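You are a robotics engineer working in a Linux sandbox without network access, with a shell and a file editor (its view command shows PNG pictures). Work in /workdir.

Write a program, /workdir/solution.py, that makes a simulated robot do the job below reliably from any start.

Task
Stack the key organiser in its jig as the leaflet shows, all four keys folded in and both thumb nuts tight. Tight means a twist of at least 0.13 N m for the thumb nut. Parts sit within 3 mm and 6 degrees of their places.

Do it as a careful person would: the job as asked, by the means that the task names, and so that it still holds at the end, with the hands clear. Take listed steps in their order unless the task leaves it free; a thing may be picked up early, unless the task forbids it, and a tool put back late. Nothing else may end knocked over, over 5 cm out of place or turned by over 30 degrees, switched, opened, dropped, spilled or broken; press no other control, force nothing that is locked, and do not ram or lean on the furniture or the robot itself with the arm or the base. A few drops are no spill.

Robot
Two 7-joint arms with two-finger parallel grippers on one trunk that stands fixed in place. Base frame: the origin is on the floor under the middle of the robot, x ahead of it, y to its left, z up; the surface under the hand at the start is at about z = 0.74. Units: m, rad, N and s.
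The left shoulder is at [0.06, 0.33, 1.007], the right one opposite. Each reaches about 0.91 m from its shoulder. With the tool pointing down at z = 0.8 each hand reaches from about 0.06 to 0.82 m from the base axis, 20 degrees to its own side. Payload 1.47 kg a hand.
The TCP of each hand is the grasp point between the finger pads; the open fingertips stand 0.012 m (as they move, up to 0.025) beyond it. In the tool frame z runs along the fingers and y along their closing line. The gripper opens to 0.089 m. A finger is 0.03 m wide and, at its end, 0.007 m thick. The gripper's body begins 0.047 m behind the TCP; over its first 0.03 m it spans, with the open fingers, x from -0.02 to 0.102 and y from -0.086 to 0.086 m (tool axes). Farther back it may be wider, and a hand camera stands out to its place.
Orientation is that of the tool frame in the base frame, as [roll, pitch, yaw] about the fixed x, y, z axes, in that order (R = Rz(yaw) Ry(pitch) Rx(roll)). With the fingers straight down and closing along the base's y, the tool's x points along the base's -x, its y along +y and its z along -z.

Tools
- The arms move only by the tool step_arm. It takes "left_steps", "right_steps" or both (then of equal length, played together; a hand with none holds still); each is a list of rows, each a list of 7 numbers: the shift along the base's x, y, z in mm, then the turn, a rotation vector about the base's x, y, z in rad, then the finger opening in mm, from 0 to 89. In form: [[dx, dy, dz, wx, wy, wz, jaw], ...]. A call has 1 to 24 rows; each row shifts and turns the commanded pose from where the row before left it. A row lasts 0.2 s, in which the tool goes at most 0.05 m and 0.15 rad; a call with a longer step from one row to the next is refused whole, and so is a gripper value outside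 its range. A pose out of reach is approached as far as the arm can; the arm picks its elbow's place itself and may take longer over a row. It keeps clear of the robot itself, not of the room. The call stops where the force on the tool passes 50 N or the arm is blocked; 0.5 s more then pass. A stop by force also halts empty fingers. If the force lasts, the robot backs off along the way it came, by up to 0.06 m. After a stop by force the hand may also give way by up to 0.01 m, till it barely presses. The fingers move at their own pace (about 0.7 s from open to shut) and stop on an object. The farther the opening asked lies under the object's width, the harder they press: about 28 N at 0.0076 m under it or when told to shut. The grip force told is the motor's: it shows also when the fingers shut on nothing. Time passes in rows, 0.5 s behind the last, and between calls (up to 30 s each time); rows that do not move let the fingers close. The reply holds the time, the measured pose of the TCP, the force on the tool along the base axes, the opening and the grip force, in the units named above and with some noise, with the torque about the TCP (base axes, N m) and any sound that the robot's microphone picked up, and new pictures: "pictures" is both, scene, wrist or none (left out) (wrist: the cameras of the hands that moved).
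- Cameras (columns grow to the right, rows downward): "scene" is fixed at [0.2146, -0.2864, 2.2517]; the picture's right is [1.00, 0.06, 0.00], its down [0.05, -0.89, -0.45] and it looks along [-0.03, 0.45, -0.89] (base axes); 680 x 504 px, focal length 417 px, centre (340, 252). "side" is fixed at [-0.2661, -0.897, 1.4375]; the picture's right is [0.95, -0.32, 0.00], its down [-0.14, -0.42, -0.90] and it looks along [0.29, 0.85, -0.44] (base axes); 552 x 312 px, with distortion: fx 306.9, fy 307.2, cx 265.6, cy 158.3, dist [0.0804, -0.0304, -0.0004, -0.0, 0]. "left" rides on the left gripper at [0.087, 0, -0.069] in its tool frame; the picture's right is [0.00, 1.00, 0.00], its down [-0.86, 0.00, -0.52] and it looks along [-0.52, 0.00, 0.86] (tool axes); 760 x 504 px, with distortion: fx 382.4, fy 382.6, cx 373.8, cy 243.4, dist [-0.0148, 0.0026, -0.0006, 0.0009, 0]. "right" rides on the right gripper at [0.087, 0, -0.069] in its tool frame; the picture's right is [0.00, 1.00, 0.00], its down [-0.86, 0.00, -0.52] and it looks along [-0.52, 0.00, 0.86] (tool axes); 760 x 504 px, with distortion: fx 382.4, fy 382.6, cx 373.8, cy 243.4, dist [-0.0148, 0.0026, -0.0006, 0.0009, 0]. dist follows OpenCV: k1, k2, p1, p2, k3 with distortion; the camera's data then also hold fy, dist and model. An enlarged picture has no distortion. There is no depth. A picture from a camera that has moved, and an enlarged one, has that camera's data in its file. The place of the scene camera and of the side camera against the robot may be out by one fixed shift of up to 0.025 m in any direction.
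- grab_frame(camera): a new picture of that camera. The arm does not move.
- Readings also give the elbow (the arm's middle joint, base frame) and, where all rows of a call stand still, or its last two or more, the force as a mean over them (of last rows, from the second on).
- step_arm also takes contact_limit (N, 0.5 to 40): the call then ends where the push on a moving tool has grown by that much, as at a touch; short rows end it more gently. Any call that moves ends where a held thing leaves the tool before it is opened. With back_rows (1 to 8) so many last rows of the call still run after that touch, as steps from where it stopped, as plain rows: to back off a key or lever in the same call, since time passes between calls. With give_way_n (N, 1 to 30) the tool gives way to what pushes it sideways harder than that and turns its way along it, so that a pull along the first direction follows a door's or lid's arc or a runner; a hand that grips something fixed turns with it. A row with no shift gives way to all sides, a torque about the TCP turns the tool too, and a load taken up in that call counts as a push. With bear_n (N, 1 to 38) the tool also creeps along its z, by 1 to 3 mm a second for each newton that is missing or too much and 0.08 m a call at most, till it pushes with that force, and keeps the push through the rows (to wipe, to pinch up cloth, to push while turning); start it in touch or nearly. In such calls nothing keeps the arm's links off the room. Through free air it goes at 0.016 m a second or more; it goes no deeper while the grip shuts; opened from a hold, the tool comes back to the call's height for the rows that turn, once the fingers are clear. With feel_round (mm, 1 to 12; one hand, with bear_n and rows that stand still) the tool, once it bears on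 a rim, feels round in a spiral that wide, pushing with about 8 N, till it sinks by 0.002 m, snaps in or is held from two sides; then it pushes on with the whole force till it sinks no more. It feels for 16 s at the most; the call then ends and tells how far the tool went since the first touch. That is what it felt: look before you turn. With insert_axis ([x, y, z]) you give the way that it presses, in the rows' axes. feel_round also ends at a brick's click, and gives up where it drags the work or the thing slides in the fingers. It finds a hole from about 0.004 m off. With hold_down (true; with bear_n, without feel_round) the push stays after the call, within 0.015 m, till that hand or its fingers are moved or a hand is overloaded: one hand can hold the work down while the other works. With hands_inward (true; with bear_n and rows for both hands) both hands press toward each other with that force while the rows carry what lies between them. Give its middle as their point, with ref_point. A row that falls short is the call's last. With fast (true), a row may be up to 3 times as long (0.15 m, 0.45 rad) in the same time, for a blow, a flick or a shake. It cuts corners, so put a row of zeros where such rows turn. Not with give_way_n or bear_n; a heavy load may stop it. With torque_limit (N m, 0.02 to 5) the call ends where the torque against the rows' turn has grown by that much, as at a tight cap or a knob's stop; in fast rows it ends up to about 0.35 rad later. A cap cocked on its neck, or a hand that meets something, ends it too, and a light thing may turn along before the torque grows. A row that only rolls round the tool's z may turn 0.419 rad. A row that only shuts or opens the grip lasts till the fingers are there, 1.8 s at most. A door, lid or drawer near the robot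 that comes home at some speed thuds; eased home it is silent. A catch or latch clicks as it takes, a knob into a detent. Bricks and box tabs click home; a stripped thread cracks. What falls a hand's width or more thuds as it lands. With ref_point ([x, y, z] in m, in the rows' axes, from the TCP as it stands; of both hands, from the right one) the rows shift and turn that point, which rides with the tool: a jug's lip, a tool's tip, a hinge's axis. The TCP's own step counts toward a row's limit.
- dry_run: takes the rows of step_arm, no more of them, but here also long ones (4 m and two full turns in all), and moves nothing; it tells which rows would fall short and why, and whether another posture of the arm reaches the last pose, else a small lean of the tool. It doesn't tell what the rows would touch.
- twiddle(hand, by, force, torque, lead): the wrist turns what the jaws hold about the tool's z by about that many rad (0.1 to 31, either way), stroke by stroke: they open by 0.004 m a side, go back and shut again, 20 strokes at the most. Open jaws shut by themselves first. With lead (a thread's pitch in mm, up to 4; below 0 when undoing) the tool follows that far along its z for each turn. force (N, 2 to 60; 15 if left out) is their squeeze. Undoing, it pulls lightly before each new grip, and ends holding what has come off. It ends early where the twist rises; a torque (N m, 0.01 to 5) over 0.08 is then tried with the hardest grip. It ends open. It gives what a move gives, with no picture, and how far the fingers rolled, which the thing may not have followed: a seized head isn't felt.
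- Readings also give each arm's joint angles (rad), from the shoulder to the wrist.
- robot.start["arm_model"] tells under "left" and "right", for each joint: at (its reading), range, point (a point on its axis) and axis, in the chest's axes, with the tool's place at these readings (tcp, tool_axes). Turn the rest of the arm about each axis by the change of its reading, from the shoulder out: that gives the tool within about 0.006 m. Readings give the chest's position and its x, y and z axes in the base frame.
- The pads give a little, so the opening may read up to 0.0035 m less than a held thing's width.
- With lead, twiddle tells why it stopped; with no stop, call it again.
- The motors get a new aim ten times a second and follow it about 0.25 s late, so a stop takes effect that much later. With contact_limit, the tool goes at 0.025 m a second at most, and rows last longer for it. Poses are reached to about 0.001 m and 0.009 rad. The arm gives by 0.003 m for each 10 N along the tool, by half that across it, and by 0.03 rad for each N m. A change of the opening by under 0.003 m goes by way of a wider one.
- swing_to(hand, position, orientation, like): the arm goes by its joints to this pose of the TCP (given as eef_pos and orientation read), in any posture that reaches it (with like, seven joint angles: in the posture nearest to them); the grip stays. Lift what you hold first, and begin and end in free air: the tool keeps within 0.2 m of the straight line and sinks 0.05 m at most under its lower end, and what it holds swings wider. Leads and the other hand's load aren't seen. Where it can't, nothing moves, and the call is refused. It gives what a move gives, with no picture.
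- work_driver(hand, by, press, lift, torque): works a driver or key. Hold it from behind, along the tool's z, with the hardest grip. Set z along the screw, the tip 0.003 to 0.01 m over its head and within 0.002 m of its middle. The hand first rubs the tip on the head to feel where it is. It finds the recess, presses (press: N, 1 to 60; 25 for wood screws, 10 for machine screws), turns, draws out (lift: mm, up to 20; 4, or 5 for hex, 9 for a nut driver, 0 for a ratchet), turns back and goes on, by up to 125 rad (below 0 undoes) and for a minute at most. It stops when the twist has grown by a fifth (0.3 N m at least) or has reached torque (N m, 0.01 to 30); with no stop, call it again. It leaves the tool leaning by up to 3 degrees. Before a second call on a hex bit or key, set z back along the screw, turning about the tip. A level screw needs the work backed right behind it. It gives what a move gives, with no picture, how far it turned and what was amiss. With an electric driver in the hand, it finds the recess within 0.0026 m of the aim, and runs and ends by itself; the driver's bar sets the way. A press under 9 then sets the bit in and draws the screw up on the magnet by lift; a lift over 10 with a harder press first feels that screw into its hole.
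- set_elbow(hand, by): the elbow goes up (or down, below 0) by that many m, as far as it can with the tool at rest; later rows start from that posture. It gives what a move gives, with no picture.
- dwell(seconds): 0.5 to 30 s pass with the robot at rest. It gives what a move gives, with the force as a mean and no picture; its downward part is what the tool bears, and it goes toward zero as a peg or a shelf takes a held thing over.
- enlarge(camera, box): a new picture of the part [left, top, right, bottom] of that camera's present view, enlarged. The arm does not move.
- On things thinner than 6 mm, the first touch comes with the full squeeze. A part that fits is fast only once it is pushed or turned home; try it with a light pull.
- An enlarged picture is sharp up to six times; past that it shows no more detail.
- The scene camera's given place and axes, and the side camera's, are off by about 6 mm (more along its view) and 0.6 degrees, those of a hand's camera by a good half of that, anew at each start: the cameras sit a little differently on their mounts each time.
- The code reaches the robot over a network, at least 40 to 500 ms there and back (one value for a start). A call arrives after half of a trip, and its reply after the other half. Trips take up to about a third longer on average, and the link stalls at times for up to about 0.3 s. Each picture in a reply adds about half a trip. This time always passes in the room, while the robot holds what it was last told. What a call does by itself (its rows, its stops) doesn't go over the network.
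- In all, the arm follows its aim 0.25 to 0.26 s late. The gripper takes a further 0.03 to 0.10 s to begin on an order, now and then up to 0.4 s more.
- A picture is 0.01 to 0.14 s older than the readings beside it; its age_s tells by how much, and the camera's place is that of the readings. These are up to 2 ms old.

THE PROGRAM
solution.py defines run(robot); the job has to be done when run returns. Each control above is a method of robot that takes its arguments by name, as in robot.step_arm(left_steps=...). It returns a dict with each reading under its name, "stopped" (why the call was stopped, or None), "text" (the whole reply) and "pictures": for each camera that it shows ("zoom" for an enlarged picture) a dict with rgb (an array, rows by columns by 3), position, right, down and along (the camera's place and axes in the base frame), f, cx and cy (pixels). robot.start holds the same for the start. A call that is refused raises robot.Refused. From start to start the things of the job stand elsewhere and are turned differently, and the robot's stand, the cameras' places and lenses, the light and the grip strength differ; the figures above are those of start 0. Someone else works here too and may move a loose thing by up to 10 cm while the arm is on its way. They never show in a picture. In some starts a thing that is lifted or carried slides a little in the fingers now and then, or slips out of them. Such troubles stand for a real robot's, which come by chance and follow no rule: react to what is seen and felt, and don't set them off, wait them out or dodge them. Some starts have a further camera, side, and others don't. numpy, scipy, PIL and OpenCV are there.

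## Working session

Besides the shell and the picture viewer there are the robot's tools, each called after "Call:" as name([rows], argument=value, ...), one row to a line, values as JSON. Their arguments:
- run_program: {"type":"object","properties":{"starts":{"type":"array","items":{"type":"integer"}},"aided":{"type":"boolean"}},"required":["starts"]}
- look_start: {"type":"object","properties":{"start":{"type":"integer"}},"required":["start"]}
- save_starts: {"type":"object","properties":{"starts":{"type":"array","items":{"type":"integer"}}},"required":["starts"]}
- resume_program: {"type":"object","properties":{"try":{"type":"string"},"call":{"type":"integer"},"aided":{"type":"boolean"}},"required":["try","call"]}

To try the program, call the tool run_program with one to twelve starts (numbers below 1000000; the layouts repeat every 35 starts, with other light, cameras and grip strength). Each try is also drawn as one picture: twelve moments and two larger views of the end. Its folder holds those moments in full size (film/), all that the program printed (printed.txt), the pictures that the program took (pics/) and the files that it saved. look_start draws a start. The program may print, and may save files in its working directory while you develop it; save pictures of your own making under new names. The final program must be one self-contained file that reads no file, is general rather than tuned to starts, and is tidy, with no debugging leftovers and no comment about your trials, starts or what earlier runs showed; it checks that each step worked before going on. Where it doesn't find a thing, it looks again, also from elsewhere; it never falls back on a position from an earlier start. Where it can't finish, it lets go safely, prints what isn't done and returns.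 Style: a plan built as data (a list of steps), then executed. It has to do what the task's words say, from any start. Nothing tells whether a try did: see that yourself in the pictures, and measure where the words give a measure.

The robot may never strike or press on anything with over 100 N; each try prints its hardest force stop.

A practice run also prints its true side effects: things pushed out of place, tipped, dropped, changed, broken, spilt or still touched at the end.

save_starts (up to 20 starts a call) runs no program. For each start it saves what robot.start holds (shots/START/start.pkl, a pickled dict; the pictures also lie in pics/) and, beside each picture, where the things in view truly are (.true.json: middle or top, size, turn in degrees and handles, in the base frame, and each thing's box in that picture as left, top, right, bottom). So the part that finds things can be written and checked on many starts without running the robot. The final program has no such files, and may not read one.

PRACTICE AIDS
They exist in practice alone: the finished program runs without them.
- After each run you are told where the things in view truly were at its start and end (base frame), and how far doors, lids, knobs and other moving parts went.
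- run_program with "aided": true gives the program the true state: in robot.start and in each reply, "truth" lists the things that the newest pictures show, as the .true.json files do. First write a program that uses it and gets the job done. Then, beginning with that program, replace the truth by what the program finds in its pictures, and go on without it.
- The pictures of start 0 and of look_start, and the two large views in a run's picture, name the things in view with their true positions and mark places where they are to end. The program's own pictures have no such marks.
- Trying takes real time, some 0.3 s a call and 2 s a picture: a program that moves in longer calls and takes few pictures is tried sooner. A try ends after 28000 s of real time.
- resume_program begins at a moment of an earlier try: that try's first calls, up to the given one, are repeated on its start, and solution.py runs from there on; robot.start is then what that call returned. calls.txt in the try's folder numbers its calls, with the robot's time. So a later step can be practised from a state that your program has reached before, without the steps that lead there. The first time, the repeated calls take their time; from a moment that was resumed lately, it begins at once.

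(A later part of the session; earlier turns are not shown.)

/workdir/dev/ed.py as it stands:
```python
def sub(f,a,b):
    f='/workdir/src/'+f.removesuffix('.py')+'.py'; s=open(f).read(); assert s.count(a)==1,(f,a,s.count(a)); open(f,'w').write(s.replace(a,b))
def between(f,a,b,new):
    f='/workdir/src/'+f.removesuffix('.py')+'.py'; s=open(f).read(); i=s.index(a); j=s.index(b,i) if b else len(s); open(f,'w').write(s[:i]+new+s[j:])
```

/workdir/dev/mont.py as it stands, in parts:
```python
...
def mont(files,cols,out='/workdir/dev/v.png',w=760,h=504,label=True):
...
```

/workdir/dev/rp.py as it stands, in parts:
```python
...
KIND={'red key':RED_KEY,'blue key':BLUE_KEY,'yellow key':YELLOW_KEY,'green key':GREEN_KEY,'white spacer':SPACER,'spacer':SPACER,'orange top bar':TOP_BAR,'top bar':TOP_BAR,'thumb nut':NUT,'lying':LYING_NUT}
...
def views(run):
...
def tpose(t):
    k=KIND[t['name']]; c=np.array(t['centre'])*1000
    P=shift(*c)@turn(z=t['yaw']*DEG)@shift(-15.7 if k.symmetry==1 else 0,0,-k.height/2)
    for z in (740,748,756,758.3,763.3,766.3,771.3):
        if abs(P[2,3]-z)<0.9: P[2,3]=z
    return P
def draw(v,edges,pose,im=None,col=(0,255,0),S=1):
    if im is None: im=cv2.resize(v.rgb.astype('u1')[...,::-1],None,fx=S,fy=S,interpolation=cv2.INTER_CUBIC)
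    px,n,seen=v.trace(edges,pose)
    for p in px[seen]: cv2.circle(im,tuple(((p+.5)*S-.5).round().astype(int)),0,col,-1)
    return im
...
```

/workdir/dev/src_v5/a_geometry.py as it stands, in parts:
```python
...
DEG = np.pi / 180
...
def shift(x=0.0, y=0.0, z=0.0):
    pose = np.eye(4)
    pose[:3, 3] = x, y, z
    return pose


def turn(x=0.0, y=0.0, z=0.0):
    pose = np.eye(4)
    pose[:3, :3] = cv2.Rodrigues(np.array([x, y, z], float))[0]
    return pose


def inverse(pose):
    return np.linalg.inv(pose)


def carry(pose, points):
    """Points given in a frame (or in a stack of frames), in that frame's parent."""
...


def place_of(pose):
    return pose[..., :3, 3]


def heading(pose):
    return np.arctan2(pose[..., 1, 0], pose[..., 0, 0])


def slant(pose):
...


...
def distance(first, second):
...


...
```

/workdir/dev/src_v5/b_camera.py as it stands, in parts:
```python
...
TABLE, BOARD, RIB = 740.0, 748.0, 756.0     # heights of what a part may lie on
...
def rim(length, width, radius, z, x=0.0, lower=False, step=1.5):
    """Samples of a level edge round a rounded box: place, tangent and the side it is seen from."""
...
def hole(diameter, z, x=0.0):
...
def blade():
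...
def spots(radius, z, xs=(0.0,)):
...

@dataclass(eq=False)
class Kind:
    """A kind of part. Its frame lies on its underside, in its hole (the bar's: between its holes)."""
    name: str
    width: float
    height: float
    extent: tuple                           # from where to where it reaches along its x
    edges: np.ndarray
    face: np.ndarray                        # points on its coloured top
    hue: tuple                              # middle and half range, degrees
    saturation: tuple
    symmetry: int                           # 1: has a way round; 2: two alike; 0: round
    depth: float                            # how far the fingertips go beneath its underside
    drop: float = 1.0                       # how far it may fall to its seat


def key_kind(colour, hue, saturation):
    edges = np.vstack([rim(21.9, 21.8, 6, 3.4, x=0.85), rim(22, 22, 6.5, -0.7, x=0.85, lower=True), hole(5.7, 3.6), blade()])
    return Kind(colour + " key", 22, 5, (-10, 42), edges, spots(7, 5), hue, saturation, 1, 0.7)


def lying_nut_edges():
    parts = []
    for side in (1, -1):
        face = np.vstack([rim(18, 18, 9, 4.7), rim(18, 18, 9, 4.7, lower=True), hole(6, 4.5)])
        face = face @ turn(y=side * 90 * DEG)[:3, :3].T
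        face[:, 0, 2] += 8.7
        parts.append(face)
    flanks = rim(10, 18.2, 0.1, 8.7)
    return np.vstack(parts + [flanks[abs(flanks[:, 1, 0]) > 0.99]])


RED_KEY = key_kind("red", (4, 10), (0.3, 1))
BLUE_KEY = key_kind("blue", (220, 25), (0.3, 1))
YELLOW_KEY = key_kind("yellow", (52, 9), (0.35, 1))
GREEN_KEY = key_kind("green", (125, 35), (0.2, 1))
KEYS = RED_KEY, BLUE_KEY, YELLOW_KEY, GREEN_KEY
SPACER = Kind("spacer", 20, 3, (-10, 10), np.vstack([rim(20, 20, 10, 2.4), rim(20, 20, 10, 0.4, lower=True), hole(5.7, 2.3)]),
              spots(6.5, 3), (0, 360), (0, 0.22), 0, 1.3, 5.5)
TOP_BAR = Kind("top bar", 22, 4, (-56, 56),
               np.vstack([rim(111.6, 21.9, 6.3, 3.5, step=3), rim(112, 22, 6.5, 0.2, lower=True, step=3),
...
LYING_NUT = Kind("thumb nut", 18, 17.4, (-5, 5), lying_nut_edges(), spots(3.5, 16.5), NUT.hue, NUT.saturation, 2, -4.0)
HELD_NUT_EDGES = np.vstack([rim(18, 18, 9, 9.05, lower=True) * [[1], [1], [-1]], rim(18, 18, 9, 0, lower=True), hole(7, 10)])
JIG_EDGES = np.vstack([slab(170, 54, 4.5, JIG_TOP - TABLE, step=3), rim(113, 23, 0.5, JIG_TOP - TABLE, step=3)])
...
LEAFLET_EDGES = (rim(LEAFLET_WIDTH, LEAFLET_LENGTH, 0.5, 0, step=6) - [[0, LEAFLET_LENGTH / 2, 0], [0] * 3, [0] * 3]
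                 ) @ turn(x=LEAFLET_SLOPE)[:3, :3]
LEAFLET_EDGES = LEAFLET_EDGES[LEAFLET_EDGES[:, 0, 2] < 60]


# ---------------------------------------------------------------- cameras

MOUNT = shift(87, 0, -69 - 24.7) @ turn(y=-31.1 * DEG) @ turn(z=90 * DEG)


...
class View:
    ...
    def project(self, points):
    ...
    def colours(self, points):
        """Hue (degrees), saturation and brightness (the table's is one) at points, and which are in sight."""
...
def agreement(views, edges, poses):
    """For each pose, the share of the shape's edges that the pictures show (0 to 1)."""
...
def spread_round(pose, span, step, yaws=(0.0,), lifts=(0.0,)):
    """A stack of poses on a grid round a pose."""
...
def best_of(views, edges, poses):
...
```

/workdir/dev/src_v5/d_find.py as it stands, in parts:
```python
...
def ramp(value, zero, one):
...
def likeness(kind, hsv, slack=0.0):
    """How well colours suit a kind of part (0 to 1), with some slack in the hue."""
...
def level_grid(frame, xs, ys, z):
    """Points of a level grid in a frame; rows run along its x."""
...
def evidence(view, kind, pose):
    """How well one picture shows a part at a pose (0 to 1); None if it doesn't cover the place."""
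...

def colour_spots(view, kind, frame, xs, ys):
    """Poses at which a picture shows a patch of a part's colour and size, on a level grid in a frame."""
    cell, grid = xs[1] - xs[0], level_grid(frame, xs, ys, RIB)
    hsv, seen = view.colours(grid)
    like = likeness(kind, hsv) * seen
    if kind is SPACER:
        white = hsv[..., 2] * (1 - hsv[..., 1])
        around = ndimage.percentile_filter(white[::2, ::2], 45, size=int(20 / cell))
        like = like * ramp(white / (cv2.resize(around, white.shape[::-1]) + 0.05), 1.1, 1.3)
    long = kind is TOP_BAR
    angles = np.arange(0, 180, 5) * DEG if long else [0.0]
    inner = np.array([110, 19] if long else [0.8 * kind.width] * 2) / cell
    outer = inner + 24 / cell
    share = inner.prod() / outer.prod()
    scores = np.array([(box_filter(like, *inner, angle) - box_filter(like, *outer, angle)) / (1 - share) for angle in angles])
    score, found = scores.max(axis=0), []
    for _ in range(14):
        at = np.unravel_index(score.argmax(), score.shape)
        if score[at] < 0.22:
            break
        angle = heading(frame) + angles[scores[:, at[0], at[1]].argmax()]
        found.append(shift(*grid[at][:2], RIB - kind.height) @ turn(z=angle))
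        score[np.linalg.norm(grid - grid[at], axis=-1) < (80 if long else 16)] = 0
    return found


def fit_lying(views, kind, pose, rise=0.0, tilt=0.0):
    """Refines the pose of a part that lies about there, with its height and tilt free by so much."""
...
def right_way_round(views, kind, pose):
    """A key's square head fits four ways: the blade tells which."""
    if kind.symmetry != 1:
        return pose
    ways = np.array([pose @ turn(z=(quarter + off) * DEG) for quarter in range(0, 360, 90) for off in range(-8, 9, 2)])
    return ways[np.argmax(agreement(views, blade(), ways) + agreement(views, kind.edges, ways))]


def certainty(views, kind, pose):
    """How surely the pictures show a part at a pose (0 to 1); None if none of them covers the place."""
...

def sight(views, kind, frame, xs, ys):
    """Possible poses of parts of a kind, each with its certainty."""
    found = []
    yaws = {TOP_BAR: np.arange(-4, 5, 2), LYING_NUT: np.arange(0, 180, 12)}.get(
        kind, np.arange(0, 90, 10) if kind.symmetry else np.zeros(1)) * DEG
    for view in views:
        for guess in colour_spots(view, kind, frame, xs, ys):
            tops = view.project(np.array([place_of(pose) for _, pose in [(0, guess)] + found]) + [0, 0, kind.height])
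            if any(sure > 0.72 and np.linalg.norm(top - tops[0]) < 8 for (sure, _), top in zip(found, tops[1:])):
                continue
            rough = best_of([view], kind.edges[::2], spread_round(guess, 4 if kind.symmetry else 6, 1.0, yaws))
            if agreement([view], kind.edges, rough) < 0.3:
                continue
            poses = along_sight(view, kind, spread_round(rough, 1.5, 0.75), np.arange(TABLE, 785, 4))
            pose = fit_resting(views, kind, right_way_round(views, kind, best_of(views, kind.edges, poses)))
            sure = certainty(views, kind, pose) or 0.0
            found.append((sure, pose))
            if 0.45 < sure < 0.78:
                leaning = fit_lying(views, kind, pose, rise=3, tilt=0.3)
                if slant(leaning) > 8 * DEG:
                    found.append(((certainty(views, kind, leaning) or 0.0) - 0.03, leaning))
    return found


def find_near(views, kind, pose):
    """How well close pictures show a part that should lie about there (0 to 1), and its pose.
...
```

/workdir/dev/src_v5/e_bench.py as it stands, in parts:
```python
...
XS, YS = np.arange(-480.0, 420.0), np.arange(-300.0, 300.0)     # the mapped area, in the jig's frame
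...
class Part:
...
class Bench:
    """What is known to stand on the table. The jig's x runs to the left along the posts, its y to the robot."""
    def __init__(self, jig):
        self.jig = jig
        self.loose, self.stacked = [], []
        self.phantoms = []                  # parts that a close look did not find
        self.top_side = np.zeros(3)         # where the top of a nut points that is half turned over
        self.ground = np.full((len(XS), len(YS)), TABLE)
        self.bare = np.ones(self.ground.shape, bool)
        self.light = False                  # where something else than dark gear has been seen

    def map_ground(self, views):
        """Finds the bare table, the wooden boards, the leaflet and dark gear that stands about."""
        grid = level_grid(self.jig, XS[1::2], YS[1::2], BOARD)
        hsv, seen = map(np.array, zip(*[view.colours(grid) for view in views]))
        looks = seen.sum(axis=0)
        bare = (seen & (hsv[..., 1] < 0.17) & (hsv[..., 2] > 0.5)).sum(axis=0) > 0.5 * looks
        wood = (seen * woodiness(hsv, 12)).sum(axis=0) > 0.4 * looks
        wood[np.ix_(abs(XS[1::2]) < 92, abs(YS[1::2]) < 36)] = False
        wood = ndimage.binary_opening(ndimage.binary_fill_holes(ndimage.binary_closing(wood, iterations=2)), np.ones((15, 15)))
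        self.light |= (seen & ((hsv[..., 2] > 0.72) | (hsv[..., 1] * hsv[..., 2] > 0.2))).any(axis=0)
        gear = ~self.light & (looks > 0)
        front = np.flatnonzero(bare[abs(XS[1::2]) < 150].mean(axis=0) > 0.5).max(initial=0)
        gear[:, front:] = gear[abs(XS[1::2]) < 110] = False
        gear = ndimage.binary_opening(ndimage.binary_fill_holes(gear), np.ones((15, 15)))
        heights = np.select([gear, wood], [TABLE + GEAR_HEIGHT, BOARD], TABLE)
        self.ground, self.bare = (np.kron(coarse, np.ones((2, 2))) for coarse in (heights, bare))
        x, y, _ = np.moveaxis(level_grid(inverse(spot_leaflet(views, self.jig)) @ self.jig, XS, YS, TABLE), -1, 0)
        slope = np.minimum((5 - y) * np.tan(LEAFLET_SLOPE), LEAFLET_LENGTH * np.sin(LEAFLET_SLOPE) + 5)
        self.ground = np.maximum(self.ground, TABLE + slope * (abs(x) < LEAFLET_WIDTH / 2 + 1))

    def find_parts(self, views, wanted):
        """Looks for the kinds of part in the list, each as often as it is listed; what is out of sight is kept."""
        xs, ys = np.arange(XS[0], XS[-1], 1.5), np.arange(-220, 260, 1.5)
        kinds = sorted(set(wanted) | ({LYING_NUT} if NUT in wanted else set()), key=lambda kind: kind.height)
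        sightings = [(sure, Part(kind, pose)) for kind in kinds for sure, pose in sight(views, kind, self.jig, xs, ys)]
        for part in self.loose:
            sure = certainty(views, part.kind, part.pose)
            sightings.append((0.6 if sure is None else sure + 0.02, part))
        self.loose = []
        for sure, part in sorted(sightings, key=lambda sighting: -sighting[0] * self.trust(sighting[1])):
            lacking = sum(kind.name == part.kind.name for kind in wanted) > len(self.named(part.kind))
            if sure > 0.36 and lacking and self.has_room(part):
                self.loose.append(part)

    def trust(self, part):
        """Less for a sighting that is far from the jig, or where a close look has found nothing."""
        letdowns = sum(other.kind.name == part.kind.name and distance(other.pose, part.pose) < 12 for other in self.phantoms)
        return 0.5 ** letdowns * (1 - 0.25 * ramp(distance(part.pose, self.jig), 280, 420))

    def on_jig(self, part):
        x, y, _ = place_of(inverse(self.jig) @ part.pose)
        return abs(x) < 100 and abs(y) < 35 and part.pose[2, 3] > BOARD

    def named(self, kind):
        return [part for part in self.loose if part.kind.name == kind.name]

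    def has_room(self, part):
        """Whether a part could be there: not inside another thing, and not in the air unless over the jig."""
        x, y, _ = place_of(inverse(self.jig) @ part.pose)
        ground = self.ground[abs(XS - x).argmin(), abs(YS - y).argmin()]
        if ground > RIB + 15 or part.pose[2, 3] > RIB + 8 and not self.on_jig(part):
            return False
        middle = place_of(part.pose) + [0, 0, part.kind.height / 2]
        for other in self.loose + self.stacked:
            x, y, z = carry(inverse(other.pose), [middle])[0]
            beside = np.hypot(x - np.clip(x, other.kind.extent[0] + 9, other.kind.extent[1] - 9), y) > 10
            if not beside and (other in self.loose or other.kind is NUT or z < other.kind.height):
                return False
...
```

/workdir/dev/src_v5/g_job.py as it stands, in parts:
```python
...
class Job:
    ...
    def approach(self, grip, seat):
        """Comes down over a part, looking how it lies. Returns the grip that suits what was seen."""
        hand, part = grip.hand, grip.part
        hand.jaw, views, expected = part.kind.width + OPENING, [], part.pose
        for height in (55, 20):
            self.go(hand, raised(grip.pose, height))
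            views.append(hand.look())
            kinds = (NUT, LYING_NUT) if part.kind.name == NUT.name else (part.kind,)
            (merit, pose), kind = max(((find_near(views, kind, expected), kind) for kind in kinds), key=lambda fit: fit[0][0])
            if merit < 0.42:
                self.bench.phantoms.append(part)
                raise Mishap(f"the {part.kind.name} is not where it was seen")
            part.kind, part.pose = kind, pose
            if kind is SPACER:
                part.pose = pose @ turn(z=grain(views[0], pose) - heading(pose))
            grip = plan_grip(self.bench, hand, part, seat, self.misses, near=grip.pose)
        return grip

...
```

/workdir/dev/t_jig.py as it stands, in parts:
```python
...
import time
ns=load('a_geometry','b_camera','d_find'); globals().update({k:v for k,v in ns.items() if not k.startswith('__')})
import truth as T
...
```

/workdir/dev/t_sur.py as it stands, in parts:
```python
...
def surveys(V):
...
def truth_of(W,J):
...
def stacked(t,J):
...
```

View /workdir/dev/v.png

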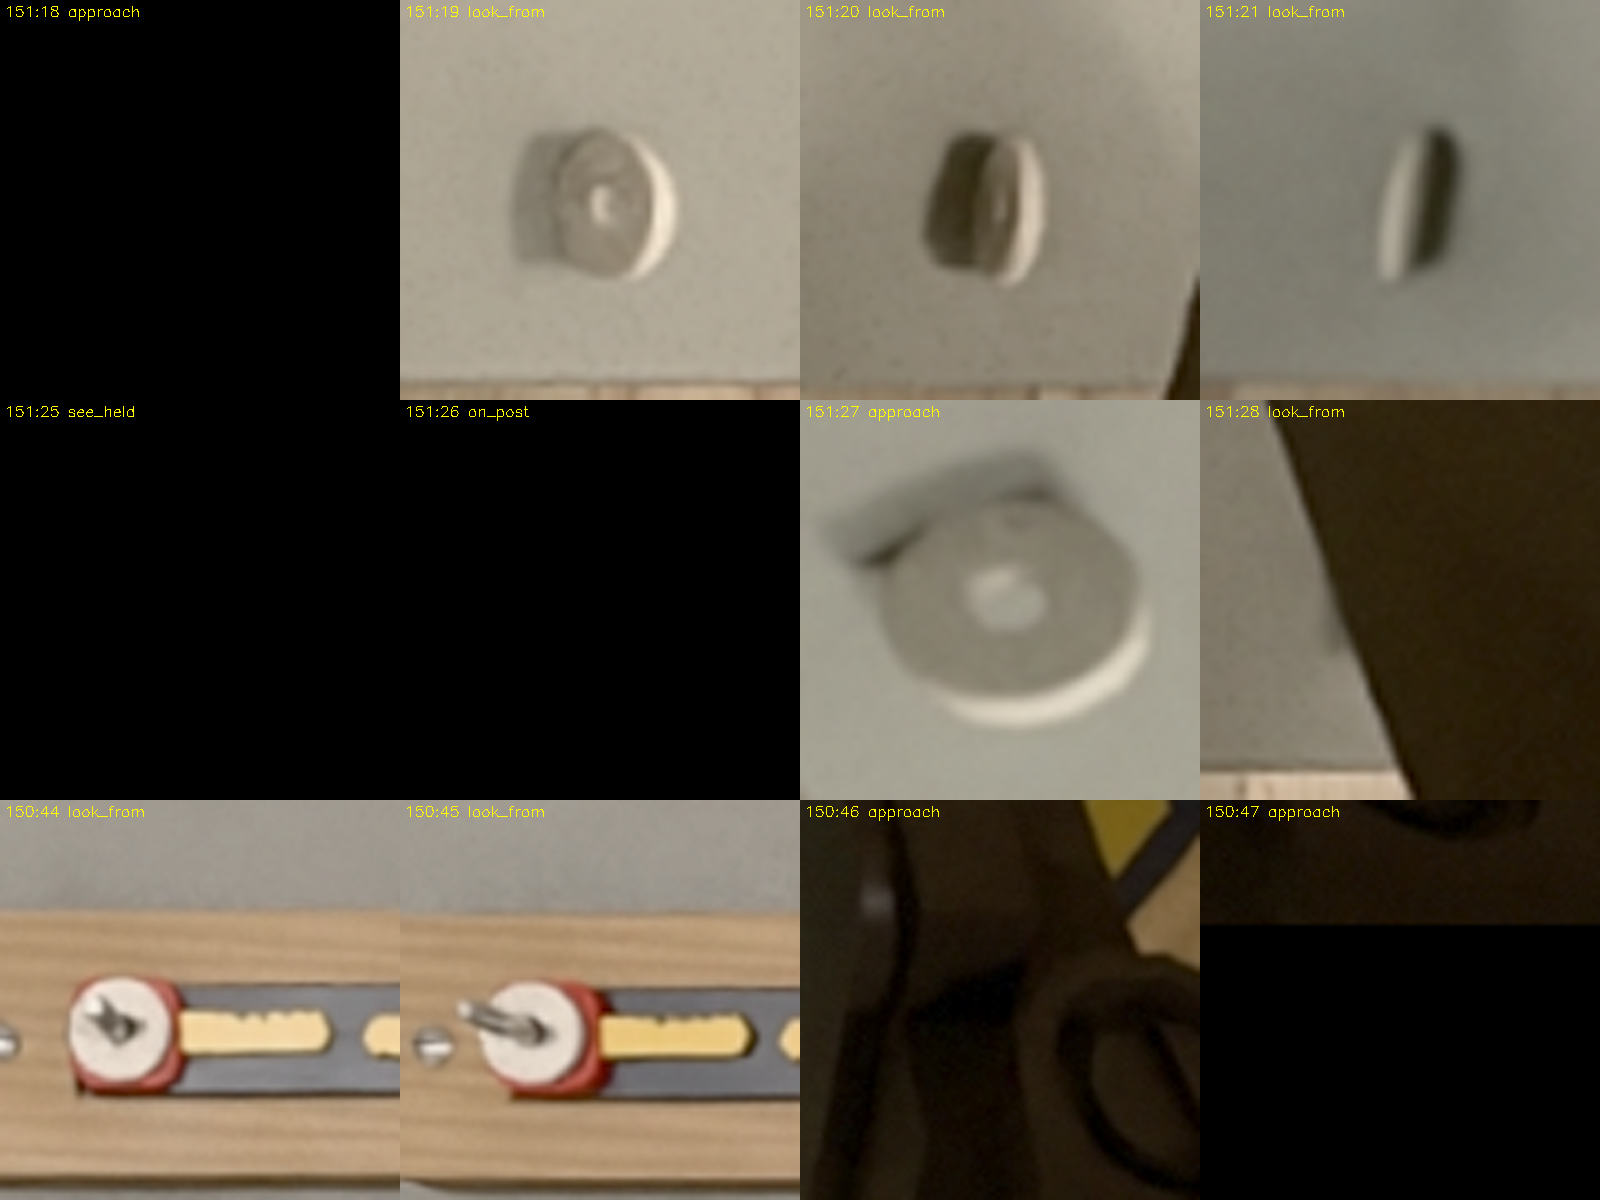

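```bash
cd /workdir/dev; cat > e1.py <<'EOF'
from ed import *
between('b_camera','@dataclass(eq=False)\nclass Kind','HELD_NUT_EDGES','''@dataclass(eq=False)
class Kind:
    """A kind of part. Its frame lies on its underside, in its hole (the bar's: between its holes)."""
    name: str
    width: float
    height: float
    extent: tuple                           # from where to where it reaches along its x
    edges: np.ndarray
    face: np.ndarray                        # points on its coloured top
    patch: tuple                            # length and width of that top
    hue: tuple                              # middle and half range, degrees
    saturation: tuple
    symmetry: int                           # 1: has a way round; 2: two alike; 0: round
    depth: float = 0.0                      # how far the fingertips go beneath its underside
    drop: float = 1.0                       # how far it may fall to its seat


def key_kind(colour, hue, saturation):
    edges = np.vstack([rim(21.9, 21.8, 6, 3.4, x=0.85), rim(22, 22, 6.5, -0.7, x=0.85, lower=True), hole(5.7, 3.6), blade()])
    return Kind(colour + " key", 22, 5, (-10, 42), edges, spots(7, 5), (17.6, 17.6), hue, saturation, 1, 0.7)


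def upended(length, width, radius, thickness, bore=None):
    """The edges of a slab that stands on its narrow side, with its faces towards y and -y."""
    step = 1.5 if length < 50 else 3
    face = [rim(length, width, radius, thickness / 2 - 0.3, lower=lower, step=step) for lower in (False, True)]
    face = np.vstack(face + ([hole(bore, thickness / 2 - 0.5)] if bore else []))
    edges = np.vstack([face @ turn(x=side * 90 * DEG)[:3, :3].T for side in (1, -1)])
    edges[:, 0, 2] += width / 2 - 0.3
    return edges


def on_edge(kind, length, radius, bore=None):
    """The kind of a flat part that has come to stand on its narrow side."""
    edges = upended(length, kind.width, radius, kind.height, bore)
    if kind.symmetry == 1:
        spine = rim(60, 2, 0.1, 13, x=12)
        edges = np.vstack([edges, spine[(abs(spine[:, 1, 0]) > 0.99) & (spine[:, 0, 0] > 13)]])
    face = np.linspace([-0.3 * length, 0, kind.width - 1], [0.3 * length, 0, kind.width - 1], 16)
    return Kind(kind.name, kind.height, kind.width, kind.extent, edges, face, (0.8 * length, kind.height),
                kind.hue, kind.saturation, kind.symmetry or 2)


def lying_nut_edges():
    flanks = rim(10, 18.2, 0.1, 8.7)
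    return np.vstack([upended(18, 18, 9, 10, 6) @ turn(z=90 * DEG)[:3, :3], flanks[abs(flanks[:, 1, 0]) > 0.99]])


RED_KEY = key_kind("red", (4, 10), (0.3, 1))
BLUE_KEY = key_kind("blue", (220, 25), (0.3, 1))
YELLOW_KEY = key_kind("yellow", (52, 9), (0.35, 1))
GREEN_KEY = key_kind("green", (125, 35), (0.2, 1))
KEYS = RED_KEY, BLUE_KEY, YELLOW_KEY, GREEN_KEY
SPACER = Kind("spacer", 20, 3, (-10, 10), np.vstack([rim(20, 20, 10, 2.4), rim(20, 20, 10, 0.4, lower=True), hole(5.7, 2.3)]),
              spots(6.5, 3), (16, 16), (0, 360), (0, 0.22), 0, 1.3, 5.5)
TOP_BAR = Kind("top bar", 22, 4, (-56, 56),
               np.vstack([rim(111.6, 21.9, 6.3, 3.5, step=3), rim(112, 22, 6.5, 0.2, lower=True, step=3),
                          hole(5.9, 3.4, -45), hole(5.9, 3.4, 45)]),
               spots(7, 4, (-45, -22, 0, 22, 45)), (110, 19), (20, 8), (0.35, 1), 2, 4.5)
NUT = Kind("thumb nut", 18, 10, (-9, 9), np.vstack([rim(18.3, 18.3, 9.15, 9.05), rim(18, 18, 9, 0, lower=True), hole(5.55, 8.8)]),
           spots(6, 10), (14.4, 14.4), (52, 13.5), (0.25, 1), 0, -1.0, 4.0)
LYING_NUT = Kind(NUT.name, 18, 17.4, (-5, 5), lying_nut_edges(), spots(3.5, 16.5), NUT.patch, NUT.hue, NUT.saturation, 2, -4.0)
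ON_EDGE = [on_edge(key, 22, 6, 5.7) for key in KEYS] + [on_edge(SPACER, 20, 10, 5.7), on_edge(TOP_BAR, 112, 6.5)]
KINDS = [*KEYS, SPACER, TOP_BAR, NUT, LYING_NUT, *ON_EDGE]
''')
sub('b_camera','''LEAFLET_EDGES = LEAFLET_EDGES[LEAFLET_EDGES[:, 0, 2] < 60]
''','''LEAFLET_EDGES = LEAFLET_EDGES[LEAFLET_EDGES[:, 0, 2] < 60]


def postures(kind):
    """The kinds that tell how such a part may lie or stand."""
    return [other for other in KINDS if other.name == kind.name]
''')
between('d_find','    if kind is SPACER:\n        white','    outer = inner','''    if kind.name == SPACER.name:
        white = hsv[..., 2] * (1 - hsv[..., 1])
        around = ndimage.percentile_filter(white[::2, ::2], 45, size=int(20 / cell))
        like = like * ramp(white / (cv2.resize(around, white.shape[::-1]) + 0.05), 1.1, 1.3)
    length, width = kind.patch
    angles = np.arange(0, 180, 180 if length == width else 5 if length > 50 else 15) * DEG
    inner = np.array(kind.patch) / cell
''')
sub('d_find','< (80 if long else 16)] = 0','< max(0.73 * length, 16)] = 0')
sub('d_find','''    if kind.symmetry != 1:
        return pose
    ways''','''    if kind.symmetry != 1:
        return pose
    if kind in ON_EDGE:
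        return best_of(views, kind.edges, np.array([pose @ turn(z=(half + off) * DEG) for half in (0, 180) for off in range(-8, 9, 2)]))
    ways''')
sub('d_find','''    yaws = {TOP_BAR: np.arange(-4, 5, 2), LYING_NUT: np.arange(0, 180, 12)}.get(
        kind, np.arange(0, 90, 10) if kind.symmetry else np.zeros(1)) * DEG
''','''    yaws = DEG * np.array(range(0, 90, 10) if kind in KEYS else range(0, 180, 12) if kind is LYING_NUT
                          else range(-4, 5, 2) if kind.name == TOP_BAR.name else range(-15, 16, 5) if kind.symmetry else [0])
''')
sub('e_bench','''        kinds = sorted(set(wanted) | ({LYING_NUT} if NUT in wanted else set()), key=lambda kind: kind.height)
''','''        kinds = [kind for kind in KINDS if postures(kind)[0] in wanted]
''')
sub('g_job','''            kinds = (NUT, LYING_NUT) if part.kind.name == NUT.name else (part.kind,)
            (merit, pose), kind = max(((find_near(views, kind, expected), kind) for kind in kinds), key=lambda fit: fit[0][0])
''','''            kinds = postures(NUT) if part.kind.name == NUT.name else [part.kind]
            (merit, pose), kind = max(((find_near(views, kind, expected), kind) for kind in kinds), key=lambda fit: fit[0][0])
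''')
EOF
python3 e1.py; cat > t_edge.py <<'EOF'
"t_edge.py run:n,n: best on-edge candidates"
from t_sur import *
xs, ys = np.arange(XS[0], XS[-1], 1.5), np.arange(-220, 260, 1.5)
for a in sys.argv[1:]:
    run,_,ns=a.partition(':'); V,J=views(run); SS=surveys(V)
    for n in map(int,ns.split(',')) if ns else range(len(SS)):
        W=SS[n]; T=truth_of(W,J); b=Bench(J); b.map_ground(W)
        for k in ON_EDGE:
            t0=time.time(); C=sorted(sight(W,k,J,xs,ys),key=lambda c:-c[0]); kept=[]; out=[]
            for s,p in C:
                if s<0.36 or any(distance(p,q)<10 for q in kept) or len(kept)>3 or not b.has_room(Part(k,p)): continue
                kept.append(p); mid=place_of(p@shift(15*(k.symmetry==1),0,k.height/2))
                t=[t for t in T if KIND[t['name']].name==k.name and np.linalg.norm(mid-1000*np.array(t['centre']))<12]
                out.append(f"{s:.2f}{place_of(p).round().astype(int)}h{heading(p)/DEG:.0f}s{slant(p)/DEG:.0f}"+('REAL%d'%t[0]['tilt'] if t else ''))
            print(run[-3:],n,k.name[:3],f'{time.time()-t0:.0f}s',*out,flush=True)
EOF
nproc; (python3 t_edge.py 028_start147:2,3,4 > /tmp/a.txt &  python3 t_edge.py 028_start159:2,3 > /tmp/b.txt & python3 t_edge.py 028_start151:1,2,3 > /tmp/c.txt; wait); cat /tmp/a.txt /tmp/b.txt /tmp/c.txt
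```

```text
2
147 2 red 8s 0.73[683   2 752]h-94s17REAL90 0.69[684   6 769]h-94s0 0.63[ 818 -502  740]h-85s16
147 2 blu 5s 0.47[692 183 740]h-80s0REAL0
147 2 yel 15s 0.47[ 776 -491  748]h-79s0
147 2 gre 5s 0.47[649 160 740]h-83s0
147 2 spa 16s 0.64[ 644 -397  740]h179s0 0.60[ 618 -399  748]h174s0 0.50[798 267 759]h98s0 0.48[805 273 740]h99s0
147 2 top 13s 0.53[ 727 -232  738]h88s8 0.51[ 730 -222  748]h87s0
147 3 red 8s 0.79[684   6 761]h-95s0REAL90 0.70[685  15 756]h-96s0REAL90 0.68[687   4 748]h-83s0REAL90 0.44[683 -15 771]h-82s0
147 3 blu 3s 0.44[678 171 740]h-64s0 0.40[690 182 740]h-75s0REAL0
147 3 yel 17s
147 3 gre 5s 0.50[648 165 740]h-80s0REAL0 0.46[647 160 760]h-82s0
147 3 spa 15s 0.49[779 277 740]h95s0 0.49[776 352 748]h97s0 0.42[643 145 740]h109s0 0.41[ 557 -422  756]h-98s0
147 3 top 6s 0.62[ 728 -229  740]h89s0
147 4 red 4s 0.69[685   5 756]h-98s0REAL90 0.61[681   2 768]h-87s0 0.55[687   0 748]h-85s0
147 4 blu 3s 0.44[678 171 740]h-66s0
147 4 yel 7s 0.50[684 -21 751]h83s9 0.39[ 777 -503  740]h-78s0
147 4 gre 2s 0.49[632 161 748]h-64s0REAL0
147 4 spa 10s 0.44[746 376 740]h96s0 0.42[746 274 740]h95s0 0.40[ 708 -349  748]h87s0 0.40[ 433 -129  756]h173s0
147 4 top 3s 0.64[ 727 -236  740]h89s0 0.63[ 727 -219  740]h89s0 0.43[ 726 -278  740]h89s0
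159 2 red 7s 0.65[596  16 740]h-88s0REAL90 0.65[ 817 -502  747]h-79s13
159 2 blu 5s 0.48[702 184 748]h-94s0REAL0
159 2 yel 18s 0.47[ 779 -504  740]h90s0
159 2 gre 5s 0.48[642 180 740]h-78s0
159 2 spa 20s 0.61[ 620 -402  740]h179s0 0.51[ 630 -397  740]h180s0 0.51[ 713 -395  740]h87s0 0.47[805 270 748]h96s0
159 2 top 10s
159 3 red 3s 0.75[596  12 740]h-89s0REAL90
159 3 blu 4s 0.49[703 193 740]h-94s0REAL0 0.46[687 182 748]h-78s0REAL0
159 3 yel 14s 0.69[ 713 -400  748]h95s0 0.69[ 714 -406  740]h94s0 0.63[ 713 -380  740]h91s0
159 3 gre 4s 0.54[656 178 748]h-95s0REAL0 0.47[641 181 740]h-76s0REAL0
159 3 spa 16s 0.60[693 170 740]h94s0 0.47[782 274 740]h95s0 0.44[817 196 748]h-155s0 0.42[779 351 748]h98s0
159 3 top 8s
151 1 red 5s 0.42[668  -7 748]h-93s0 0.40[665   4 756]h-89s0
151 1 blu 5s 0.62[672 -81 740]h96s0 0.58[666 -59 760]h94s0 0.55[671 -68 740]h95s0
151 1 yel 18s 0.60[ 712 -408  748]h100s0 0.54[ 709 -353  749]h-93s12 0.52[ 710 -398  740]h90s0 0.50[ 710 -378  740]h89s0
151 1 gre 3s 0.44[681 165 740]h-70s0
151 1 spa 17s 0.45[747 278 740]h93s0 0.43[747 376 740]h87s0 0.42[ 550 -444  740]h-107s0 0.39[ 554 -508  740]h169s0
151 1 top 6s 0.50[ 655 -186  740]h94s0
151 2 red 8s 0.69[ 818 -499  740]h-81s19
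151 2 blu 7s 0.59[669 -77 748]h92s0REAL0 0.56[690 -71 741]h87s8
151 2 yel 20s 0.46[ 779 -500  740]h89s0
151 2 gre 4s 0.52[698 177 740]h-96s0REAL0 0.36[680 182 740]h-92s0
151 2 spa 18s 0.59[ 617 -402  740]h-180s0 0.52[806 276 740]h99s0 0.50[ 645 -397  740]h-176s0 0.45[676 -14 748]h90s0
151 2 top 7s 0.46[ 679 -196  740]h97s0
151 3 red 3s 0.43[686  -3 748]h-120s0REAL0 0.37[669  -3 740]h-91s0
151 3 blu 3s 0.52[668 -69 748]h90s0
151 3 yel 8s 0.43[ 777 -505  740]h-78s0 0.41[ 710 -389  763]h94s0
151 3 gre 3s 0.49[697 175 740]h-92s0REAL0 0.37[678 180 740]h-91s0 0.36[682 159 748]h-71s0
151 3 spa 9s 0.48[689 153 740]h96s0 0.47[777 293 748]h97s0 0.44[777 351 748]h98s0 0.43[780 273 740]h96s0
151 3 top 5s
```

```bash
cd /workdir/dev; cat > t1.py <<'EOF'
from t_sur import *
xs, ys = np.arange(XS[0], XS[-1], 1.5), np.arange(-220, 260, 1.5)
V,J=views('028_start151'); SS=surveys(V); k=ON_EDGE[4]
ims=[]
for n in (1,2,3):
  W=SS[n]
  P=best_of(W,k.edges,spread_round(shift(508,-33,740),3,0.5,np.arange(0,180,4)*DEG)); P=fit_lying(W,k,P)
  print(place_of(P),heading(P)/DEG,[evidence(v,k,P) for v in W],[agreement([v],k.edges,P) for v in W])
  for v in W:
    S=colour_spots(v,k,J,xs,ys); top=v.project(place_of(P)+[0,0,20])
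    d=[np.linalg.norm(v.project(place_of(g)+[0,0,20])-top) for g in S]; print(len(S),np.argmin(d),min(d),heading(S[np.argmin(d)])/DEG)
    im=draw(v,k.edges,P,S=8); c=(v.project(place_of(P)+[0,0,10])*8).astype(int)
    if 200<c[1]<504*8-200: ims.append(im[c[1]-200:c[1]+200,c[0]-200:c[0]+200])
mont(ims,4,w=400,h=400)
EOF
python3 t1.py
```

```text
[508.5 -32.4 740. ] -0.7523179992457928 [0.6475154927348068, 0.5954227857008948, 0.34817652330363624, 0.4748832521190786] [np.float64(0.6475154927348068), np.float64(0.5954227857008948), np.float64(0.34817652330363624), np.float64(0.4748832521190786)]
14 6 103.03053541342284 179.9829627764737
14 2 121.73545984169756 89.98296277647371
14 10 87.87840964864267 179.9829627764737
14 2 129.69058032081145 179.9829627764737
[509.9 -34.8 740. ] 161.21304568108994 [None, 0.6140926089623865, None, None] [np.float64(0.0), np.float64(0.6140926089623865), np.float64(0.0), np.float64(0.36932200539619375)]
14 5 140.24919239331598 89.98296277647371
14 1 109.48076215996619 104.9829627764737
14 13 86.0401170754245 119.9829627764737
14 12 188.48231546510357 149.9829627764737
[508.3 -33.3 740. ] 170.032415460764 [None, 0.6680003223698601, 0.6428817974839507, 0.5658494856079996] [np.float64(0.0), np.float64(0.6680003223698601), np.float64(0.6428817974839507), np.float64(0.5658494856079996)]
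14 2 159.1855470795367 179.9829627764737
14 5 216.16609734559108 89.98296277647371
14 4 29.090004114216956 89.98296277647371
14 11 74.82714829074071 -135.0170372235263
```

View /workdir/dev/v.png

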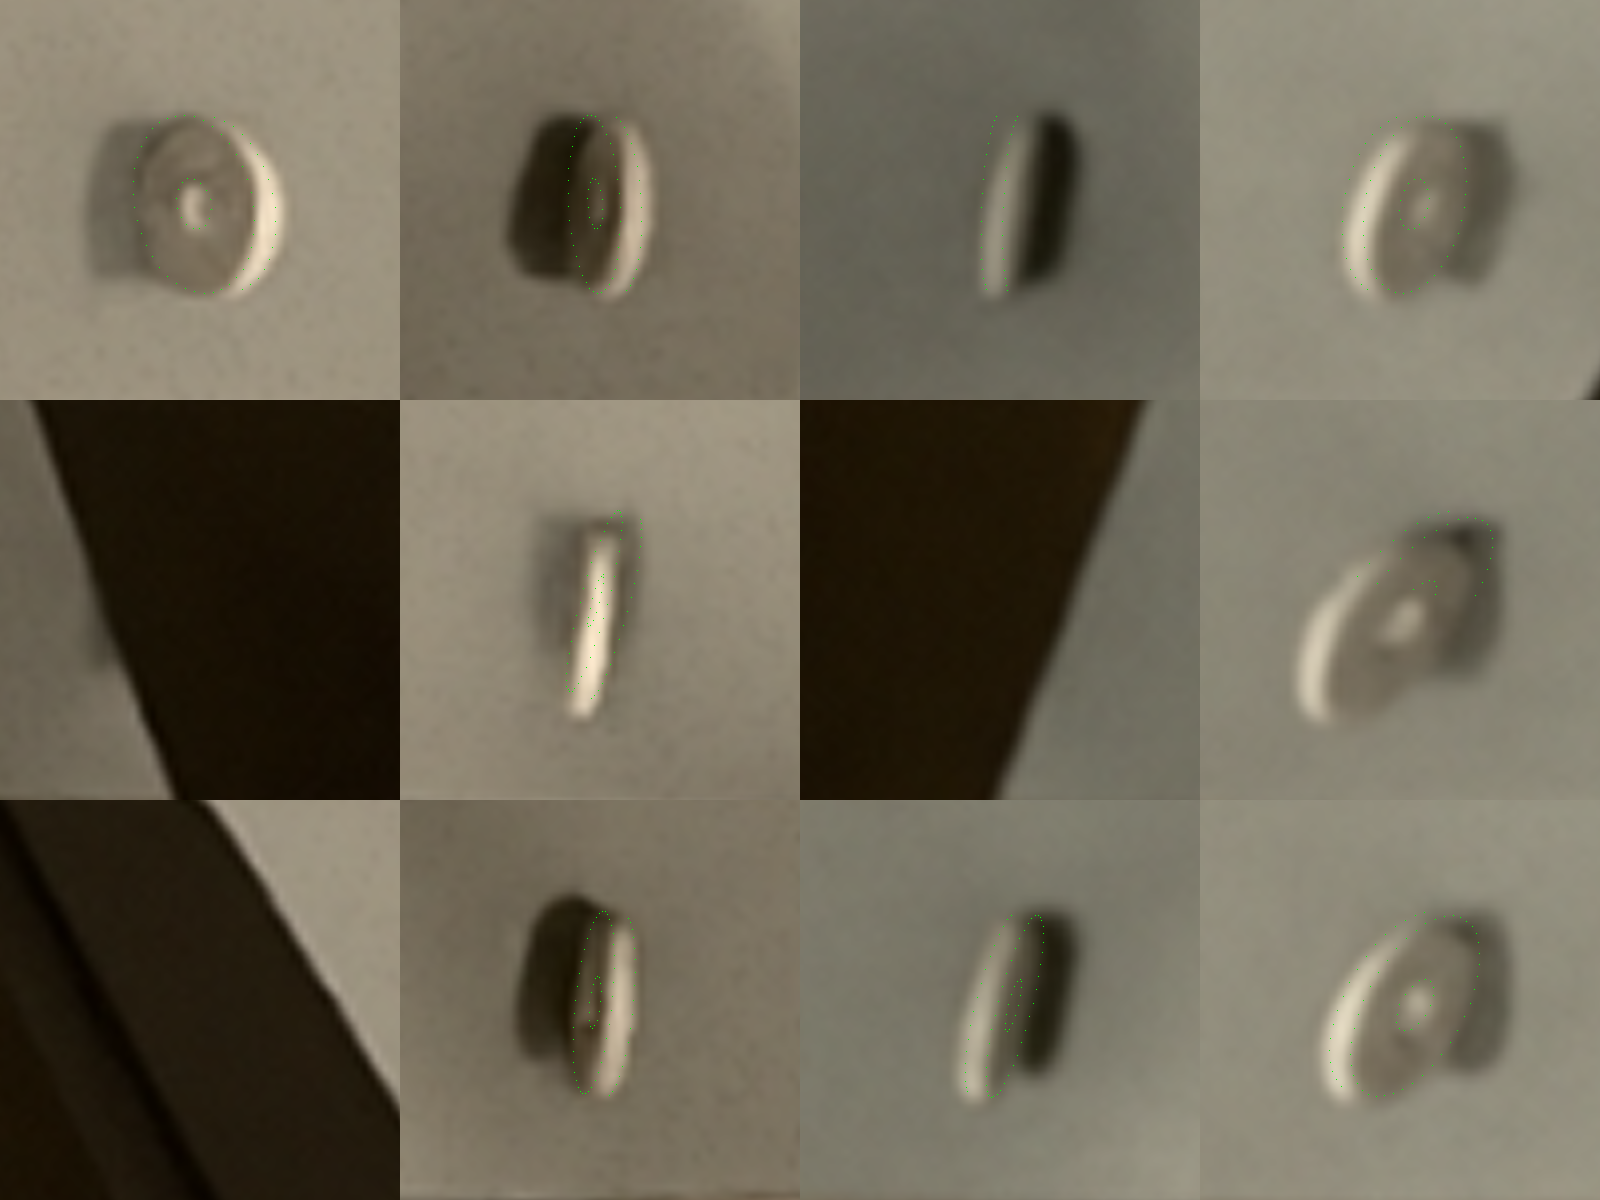

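```bash
cd /workdir/dev; cat > e2.py <<'EOF'
from ed import *
sub('b_camera','''kind.hue, kind.saturation, kind.symmetry or 2)''','''kind.hue, kind.saturation, kind.symmetry or 2, 5 - kind.width)''')
sub('b_camera','depth: float = 0.0                      #','depth: float                            #')
sub('d_find','''def colour_spots(view, kind, frame, xs, ys):
    """Poses at which a picture shows a patch of a part's colour and size, on a level grid in a frame."""
    cell, grid = xs[1] - xs[0], level_grid(frame, xs, ys, RIB)
    hsv, seen = view.colours(grid)
''','''def colour_spots(view, kind, grid, room):
    """Poses at which a picture shows a patch of a part's colour and size, where there is room on a level grid."""
    step = grid[1, 0] - grid[0, 0]
    cell = np.linalg.norm(step)
    hsv, seen = view.colours(grid)
''')
sub('d_find','score, found = scores.max(axis=0), []','score, found = scores.max(axis=0) * room, []')
sub('d_find','angle = heading(frame) + angles','angle = np.arctan2(step[1], step[0]) + angles')
sub('d_find','def sight(views, kind, frame, xs, ys):','def sight(views, kind, grid, room=True):')
sub('d_find','colour_spots(view, kind, frame, xs, ys):\n            tops','colour_spots(view, kind, grid, room):\n            tops')
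between('e_bench','    def find_parts','    def trust','''    def find_parts(self, views, wanted):
        """Looks for the kinds of part in the list, each as often as it is listed; what is out of sight is kept."""
        grid = level_grid(self.jig, np.arange(XS[0], XS[-1], 1.5), np.arange(-220, 260, 1.5), RIB)
        kinds = [kind for kind in KINDS if postures(kind)[0] in wanted]
        sightings = [(sure, Part(kind, pose)) for kind in kinds if kind not in ON_EDGE for sure, pose in sight(views, kind, grid)]
        for part in self.loose:
            sure = certainty(views, part.kind, part.pose)
            sightings.append((0.6 if sure is None else sure + 0.02, part))
        self.adopt(sightings, wanted, 0.66)
        for kind in kinds:
            if kind in ON_EDGE and self.first_views and self.lacks(kind, wanted):
                sightings += self.sight_on_edge(views, kind, grid)
        self.adopt(sightings, wanted, 0.36)
        self.first_views = self.first_views or views

    def sight_on_edge(self, views, kind, grid):
        """Sightings of a fallen part. Many a thin thing looks like one, so only what is new counts."""
        free = ndimage.maximum_filter(self.ground, 9) <= BOARD
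        found = sight(views, kind, grid, (free & self.on_table)[self.cells(grid)])
        return [(sure - max((certainty(self.first_views, kind, pose) or 0.0) - 0.15, 0.05), Part(kind, pose)) for sure, pose in found]

    def adopt(self, sightings, wanted, least):
        """Takes the best sightings for the loose parts."""
        self.loose = []
        for sure, part in sorted(sightings, key=lambda sighting: -sighting[0] * self.trust(sighting[1])):
            if sure > least and self.lacks(part.kind, wanted) and self.has_room(part):
                self.loose.append(part)

    def lacks(self, kind, wanted):
        return sum(other.name == kind.name for other in wanted) > len(self.named(kind))

    def cells(self, points):
        """Where points lie in the maps."""
        x, y, _ = np.moveaxis(carry(inverse(self.jig), points), -1, 0)
        return tuple(np.clip(at - axis[0], 0, len(axis) - 1).round().astype(int) for at, axis in ((x, XS), (y, YS)))

''')
sub('e_bench','''        x, y, _ = place_of(inverse(self.jig) @ part.pose)
        ground = self.ground[abs(XS - x).argmin(), abs(YS - y).argmin()]
        if ground > RIB + 15 or part''','''        cell = self.cells([place_of(part.pose)])
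        if self.ground[cell] > RIB + 15 or not self.on_table[cell] or part''')
sub('e_bench','''        self.bare = np.ones(self.ground.shape, bool)
''','''        self.bare = self.on_table = np.ones(self.ground.shape, bool)
        self.first_views = []
''')
sub('e_bench','''        x, y, _ = np.moveaxis(level_grid(inverse(spot''','''        self.on_table = np.tile(YS < YS[2 * front] + 8, (len(XS), 1))
        x, y, _ = np.moveaxis(level_grid(inverse(spot''')
EOF
python3 e2.py; cat > t_seq.py <<'EOF'
"t_seq.py run:n,n ...: replays the first survey and then the given ones"
from t_sur import *
for a in sys.argv[1:]:
    run,_,ns=a.partition(':'); V,J=views(run); SS=surveys(V)
    for n in map(int,ns.split(',')) if ns else range(1,len(SS)):
        b=Bench(J); b.map_ground(SS[0]); b.first_views=SS[0]
        W=SS[n]; T=truth_of(W,J); t0=time.time()
        b.stacked=[Part(KIND[t['name']],tpose(t)) for t in T if stacked(t,J) and t['tilt']<15 and distance(tpose(t),J)>30]
        loose=[t for t in T if not(stacked(t,J) and t['tilt']<15 and distance(tpose(t),J)>30)]
        b.map_ground(W); b.find_parts(W,[KIND[t['name']] for t in loose]); out=[]
        for p in b.loose:
            mid=place_of(p.pose@shift(15*(p.kind.symmetry==1),0,p.kind.height/2))
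            d,t=min(((np.linalg.norm(mid-1000*np.array(t['centre'])),t['tilt']) for t in loose if KIND[t['name']].name==p.kind.name))
            if d>3 or p.kind in ON_EDGE or t%180>5: out.append(f"{'EDGE ' if p.kind in ON_EDGE else ''}{p.kind.name} {place_of(p.pose).round()} s{slant(p.pose)/DEG:.0f} c{certainty(W,p.kind,p.pose) or 0:.2f} err{d:.0f} tilt{t}")
        print(run[-3:],n,f'{time.time()-t0:.0f}s front{YS[b.on_table[0]].max()} found {len(b.loose)}/{len(loose)}',*out,sep=' | ',flush=True)
EOF
(python3 t_seq.py 028_start147:1,2,3,4 028_start159:2,3 > /tmp/a.txt & python3 t_seq.py 028_start151:1,2,3,4 028_start150:9,10 > /tmp/c.txt; wait); cat /tmp/a.txt /tmp/c.txt
```

```text
147 | 1 | 46s front203.0 found 9/9 | red key [679.  10. 780.] s25 c0.67 err4 tilt41
147 | 2 | 46s front199.0 found 9/9 | EDGE red key [683.   2. 752.] s17 c0.76 err2 tilt90
147 | 3 | 38s front201.0 found 9/9 | EDGE red key [684.   6. 761.] s0 c0.79 err4 tilt90
147 | 4 | 39s front203.0 found 9/9 | EDGE red key [685.   5. 756.] s0 c0.69 err3 tilt90
159 | 2 | 53s front201.0 found 9/9 | EDGE red key [596.  16. 740.] s0 c0.65 err2 tilt90
159 | 3 | 36s front201.0 found 9/9 | EDGE red key [596.  12. 740.] s0 c0.75 err6 tilt90
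151 | 1 | 48s front203.0 found 7/7 | thumb nut [679. -13. 756.] s0 c0.51 err126 tilt0 | EDGE spacer [747. 278. 740.] s0 c0.45 err393 tilt90
151 | 2 | 54s front201.0 found 6/6 | EDGE spacer [806. 276. 740.] s0 c0.52 err430 tilt90
151 | 3 | 45s front203.0 found 6/6 | EDGE spacer [683. -55. 756.] s0 c0.44 err177 tilt90
151 | 4 | 41s front203.0 found 6/6 | EDGE spacer [748. 278. 740.] s0 c0.46 err393 tilt90
150 | 9 | 36s front201.0 found 4/5
150 | 10 | 29s front201.0 found 4/5
```

```bash
cd /workdir/dev; cat > t1.py <<'EOF'
from t_sur import *
V,J=views('028_start151'); SS=surveys(V); k=ON_EDGE[4]
b=Bench(J); b.map_ground(SS[1]); grid = level_grid(J, np.arange(XS[0], XS[-1], 1.5), np.arange(-220, 260, 1.5), RIB)
free = ndimage.maximum_filter(b.ground, 9) <= BOARD; room=(free&b.on_table)[b.cells(grid)]
ims=[]
for view in SS[1]:
    hsv, seen = view.colours(grid); like = likeness(k, hsv) * seen
    white = hsv[..., 2] * (1 - hsv[..., 1])
    around = ndimage.percentile_filter(white[::2, ::2], 45, size=13)
    like = like * ramp(white / (cv2.resize(around, white.shape[::-1]) + 0.05), 1.1, 1.3)
    im=np.dstack([like,like,np.maximum(like,0.4*~room)])*255; im=np.ascontiguousarray(im.astype('u1'))
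    for g in colour_spots(view,k,grid,room):
        d=np.linalg.norm(grid[...,:2]-g[:2,3],axis=-1); r,c=np.unravel_index(d.argmin(),d.shape); cv2.circle(im,(int(c),int(r)),8,(0,255,0))
    ims.append(im.transpose(1,0,2).copy())
mont(ims,2,w=900,h=480)
EOF
python3 t1.py
```

```text
(no output)
```

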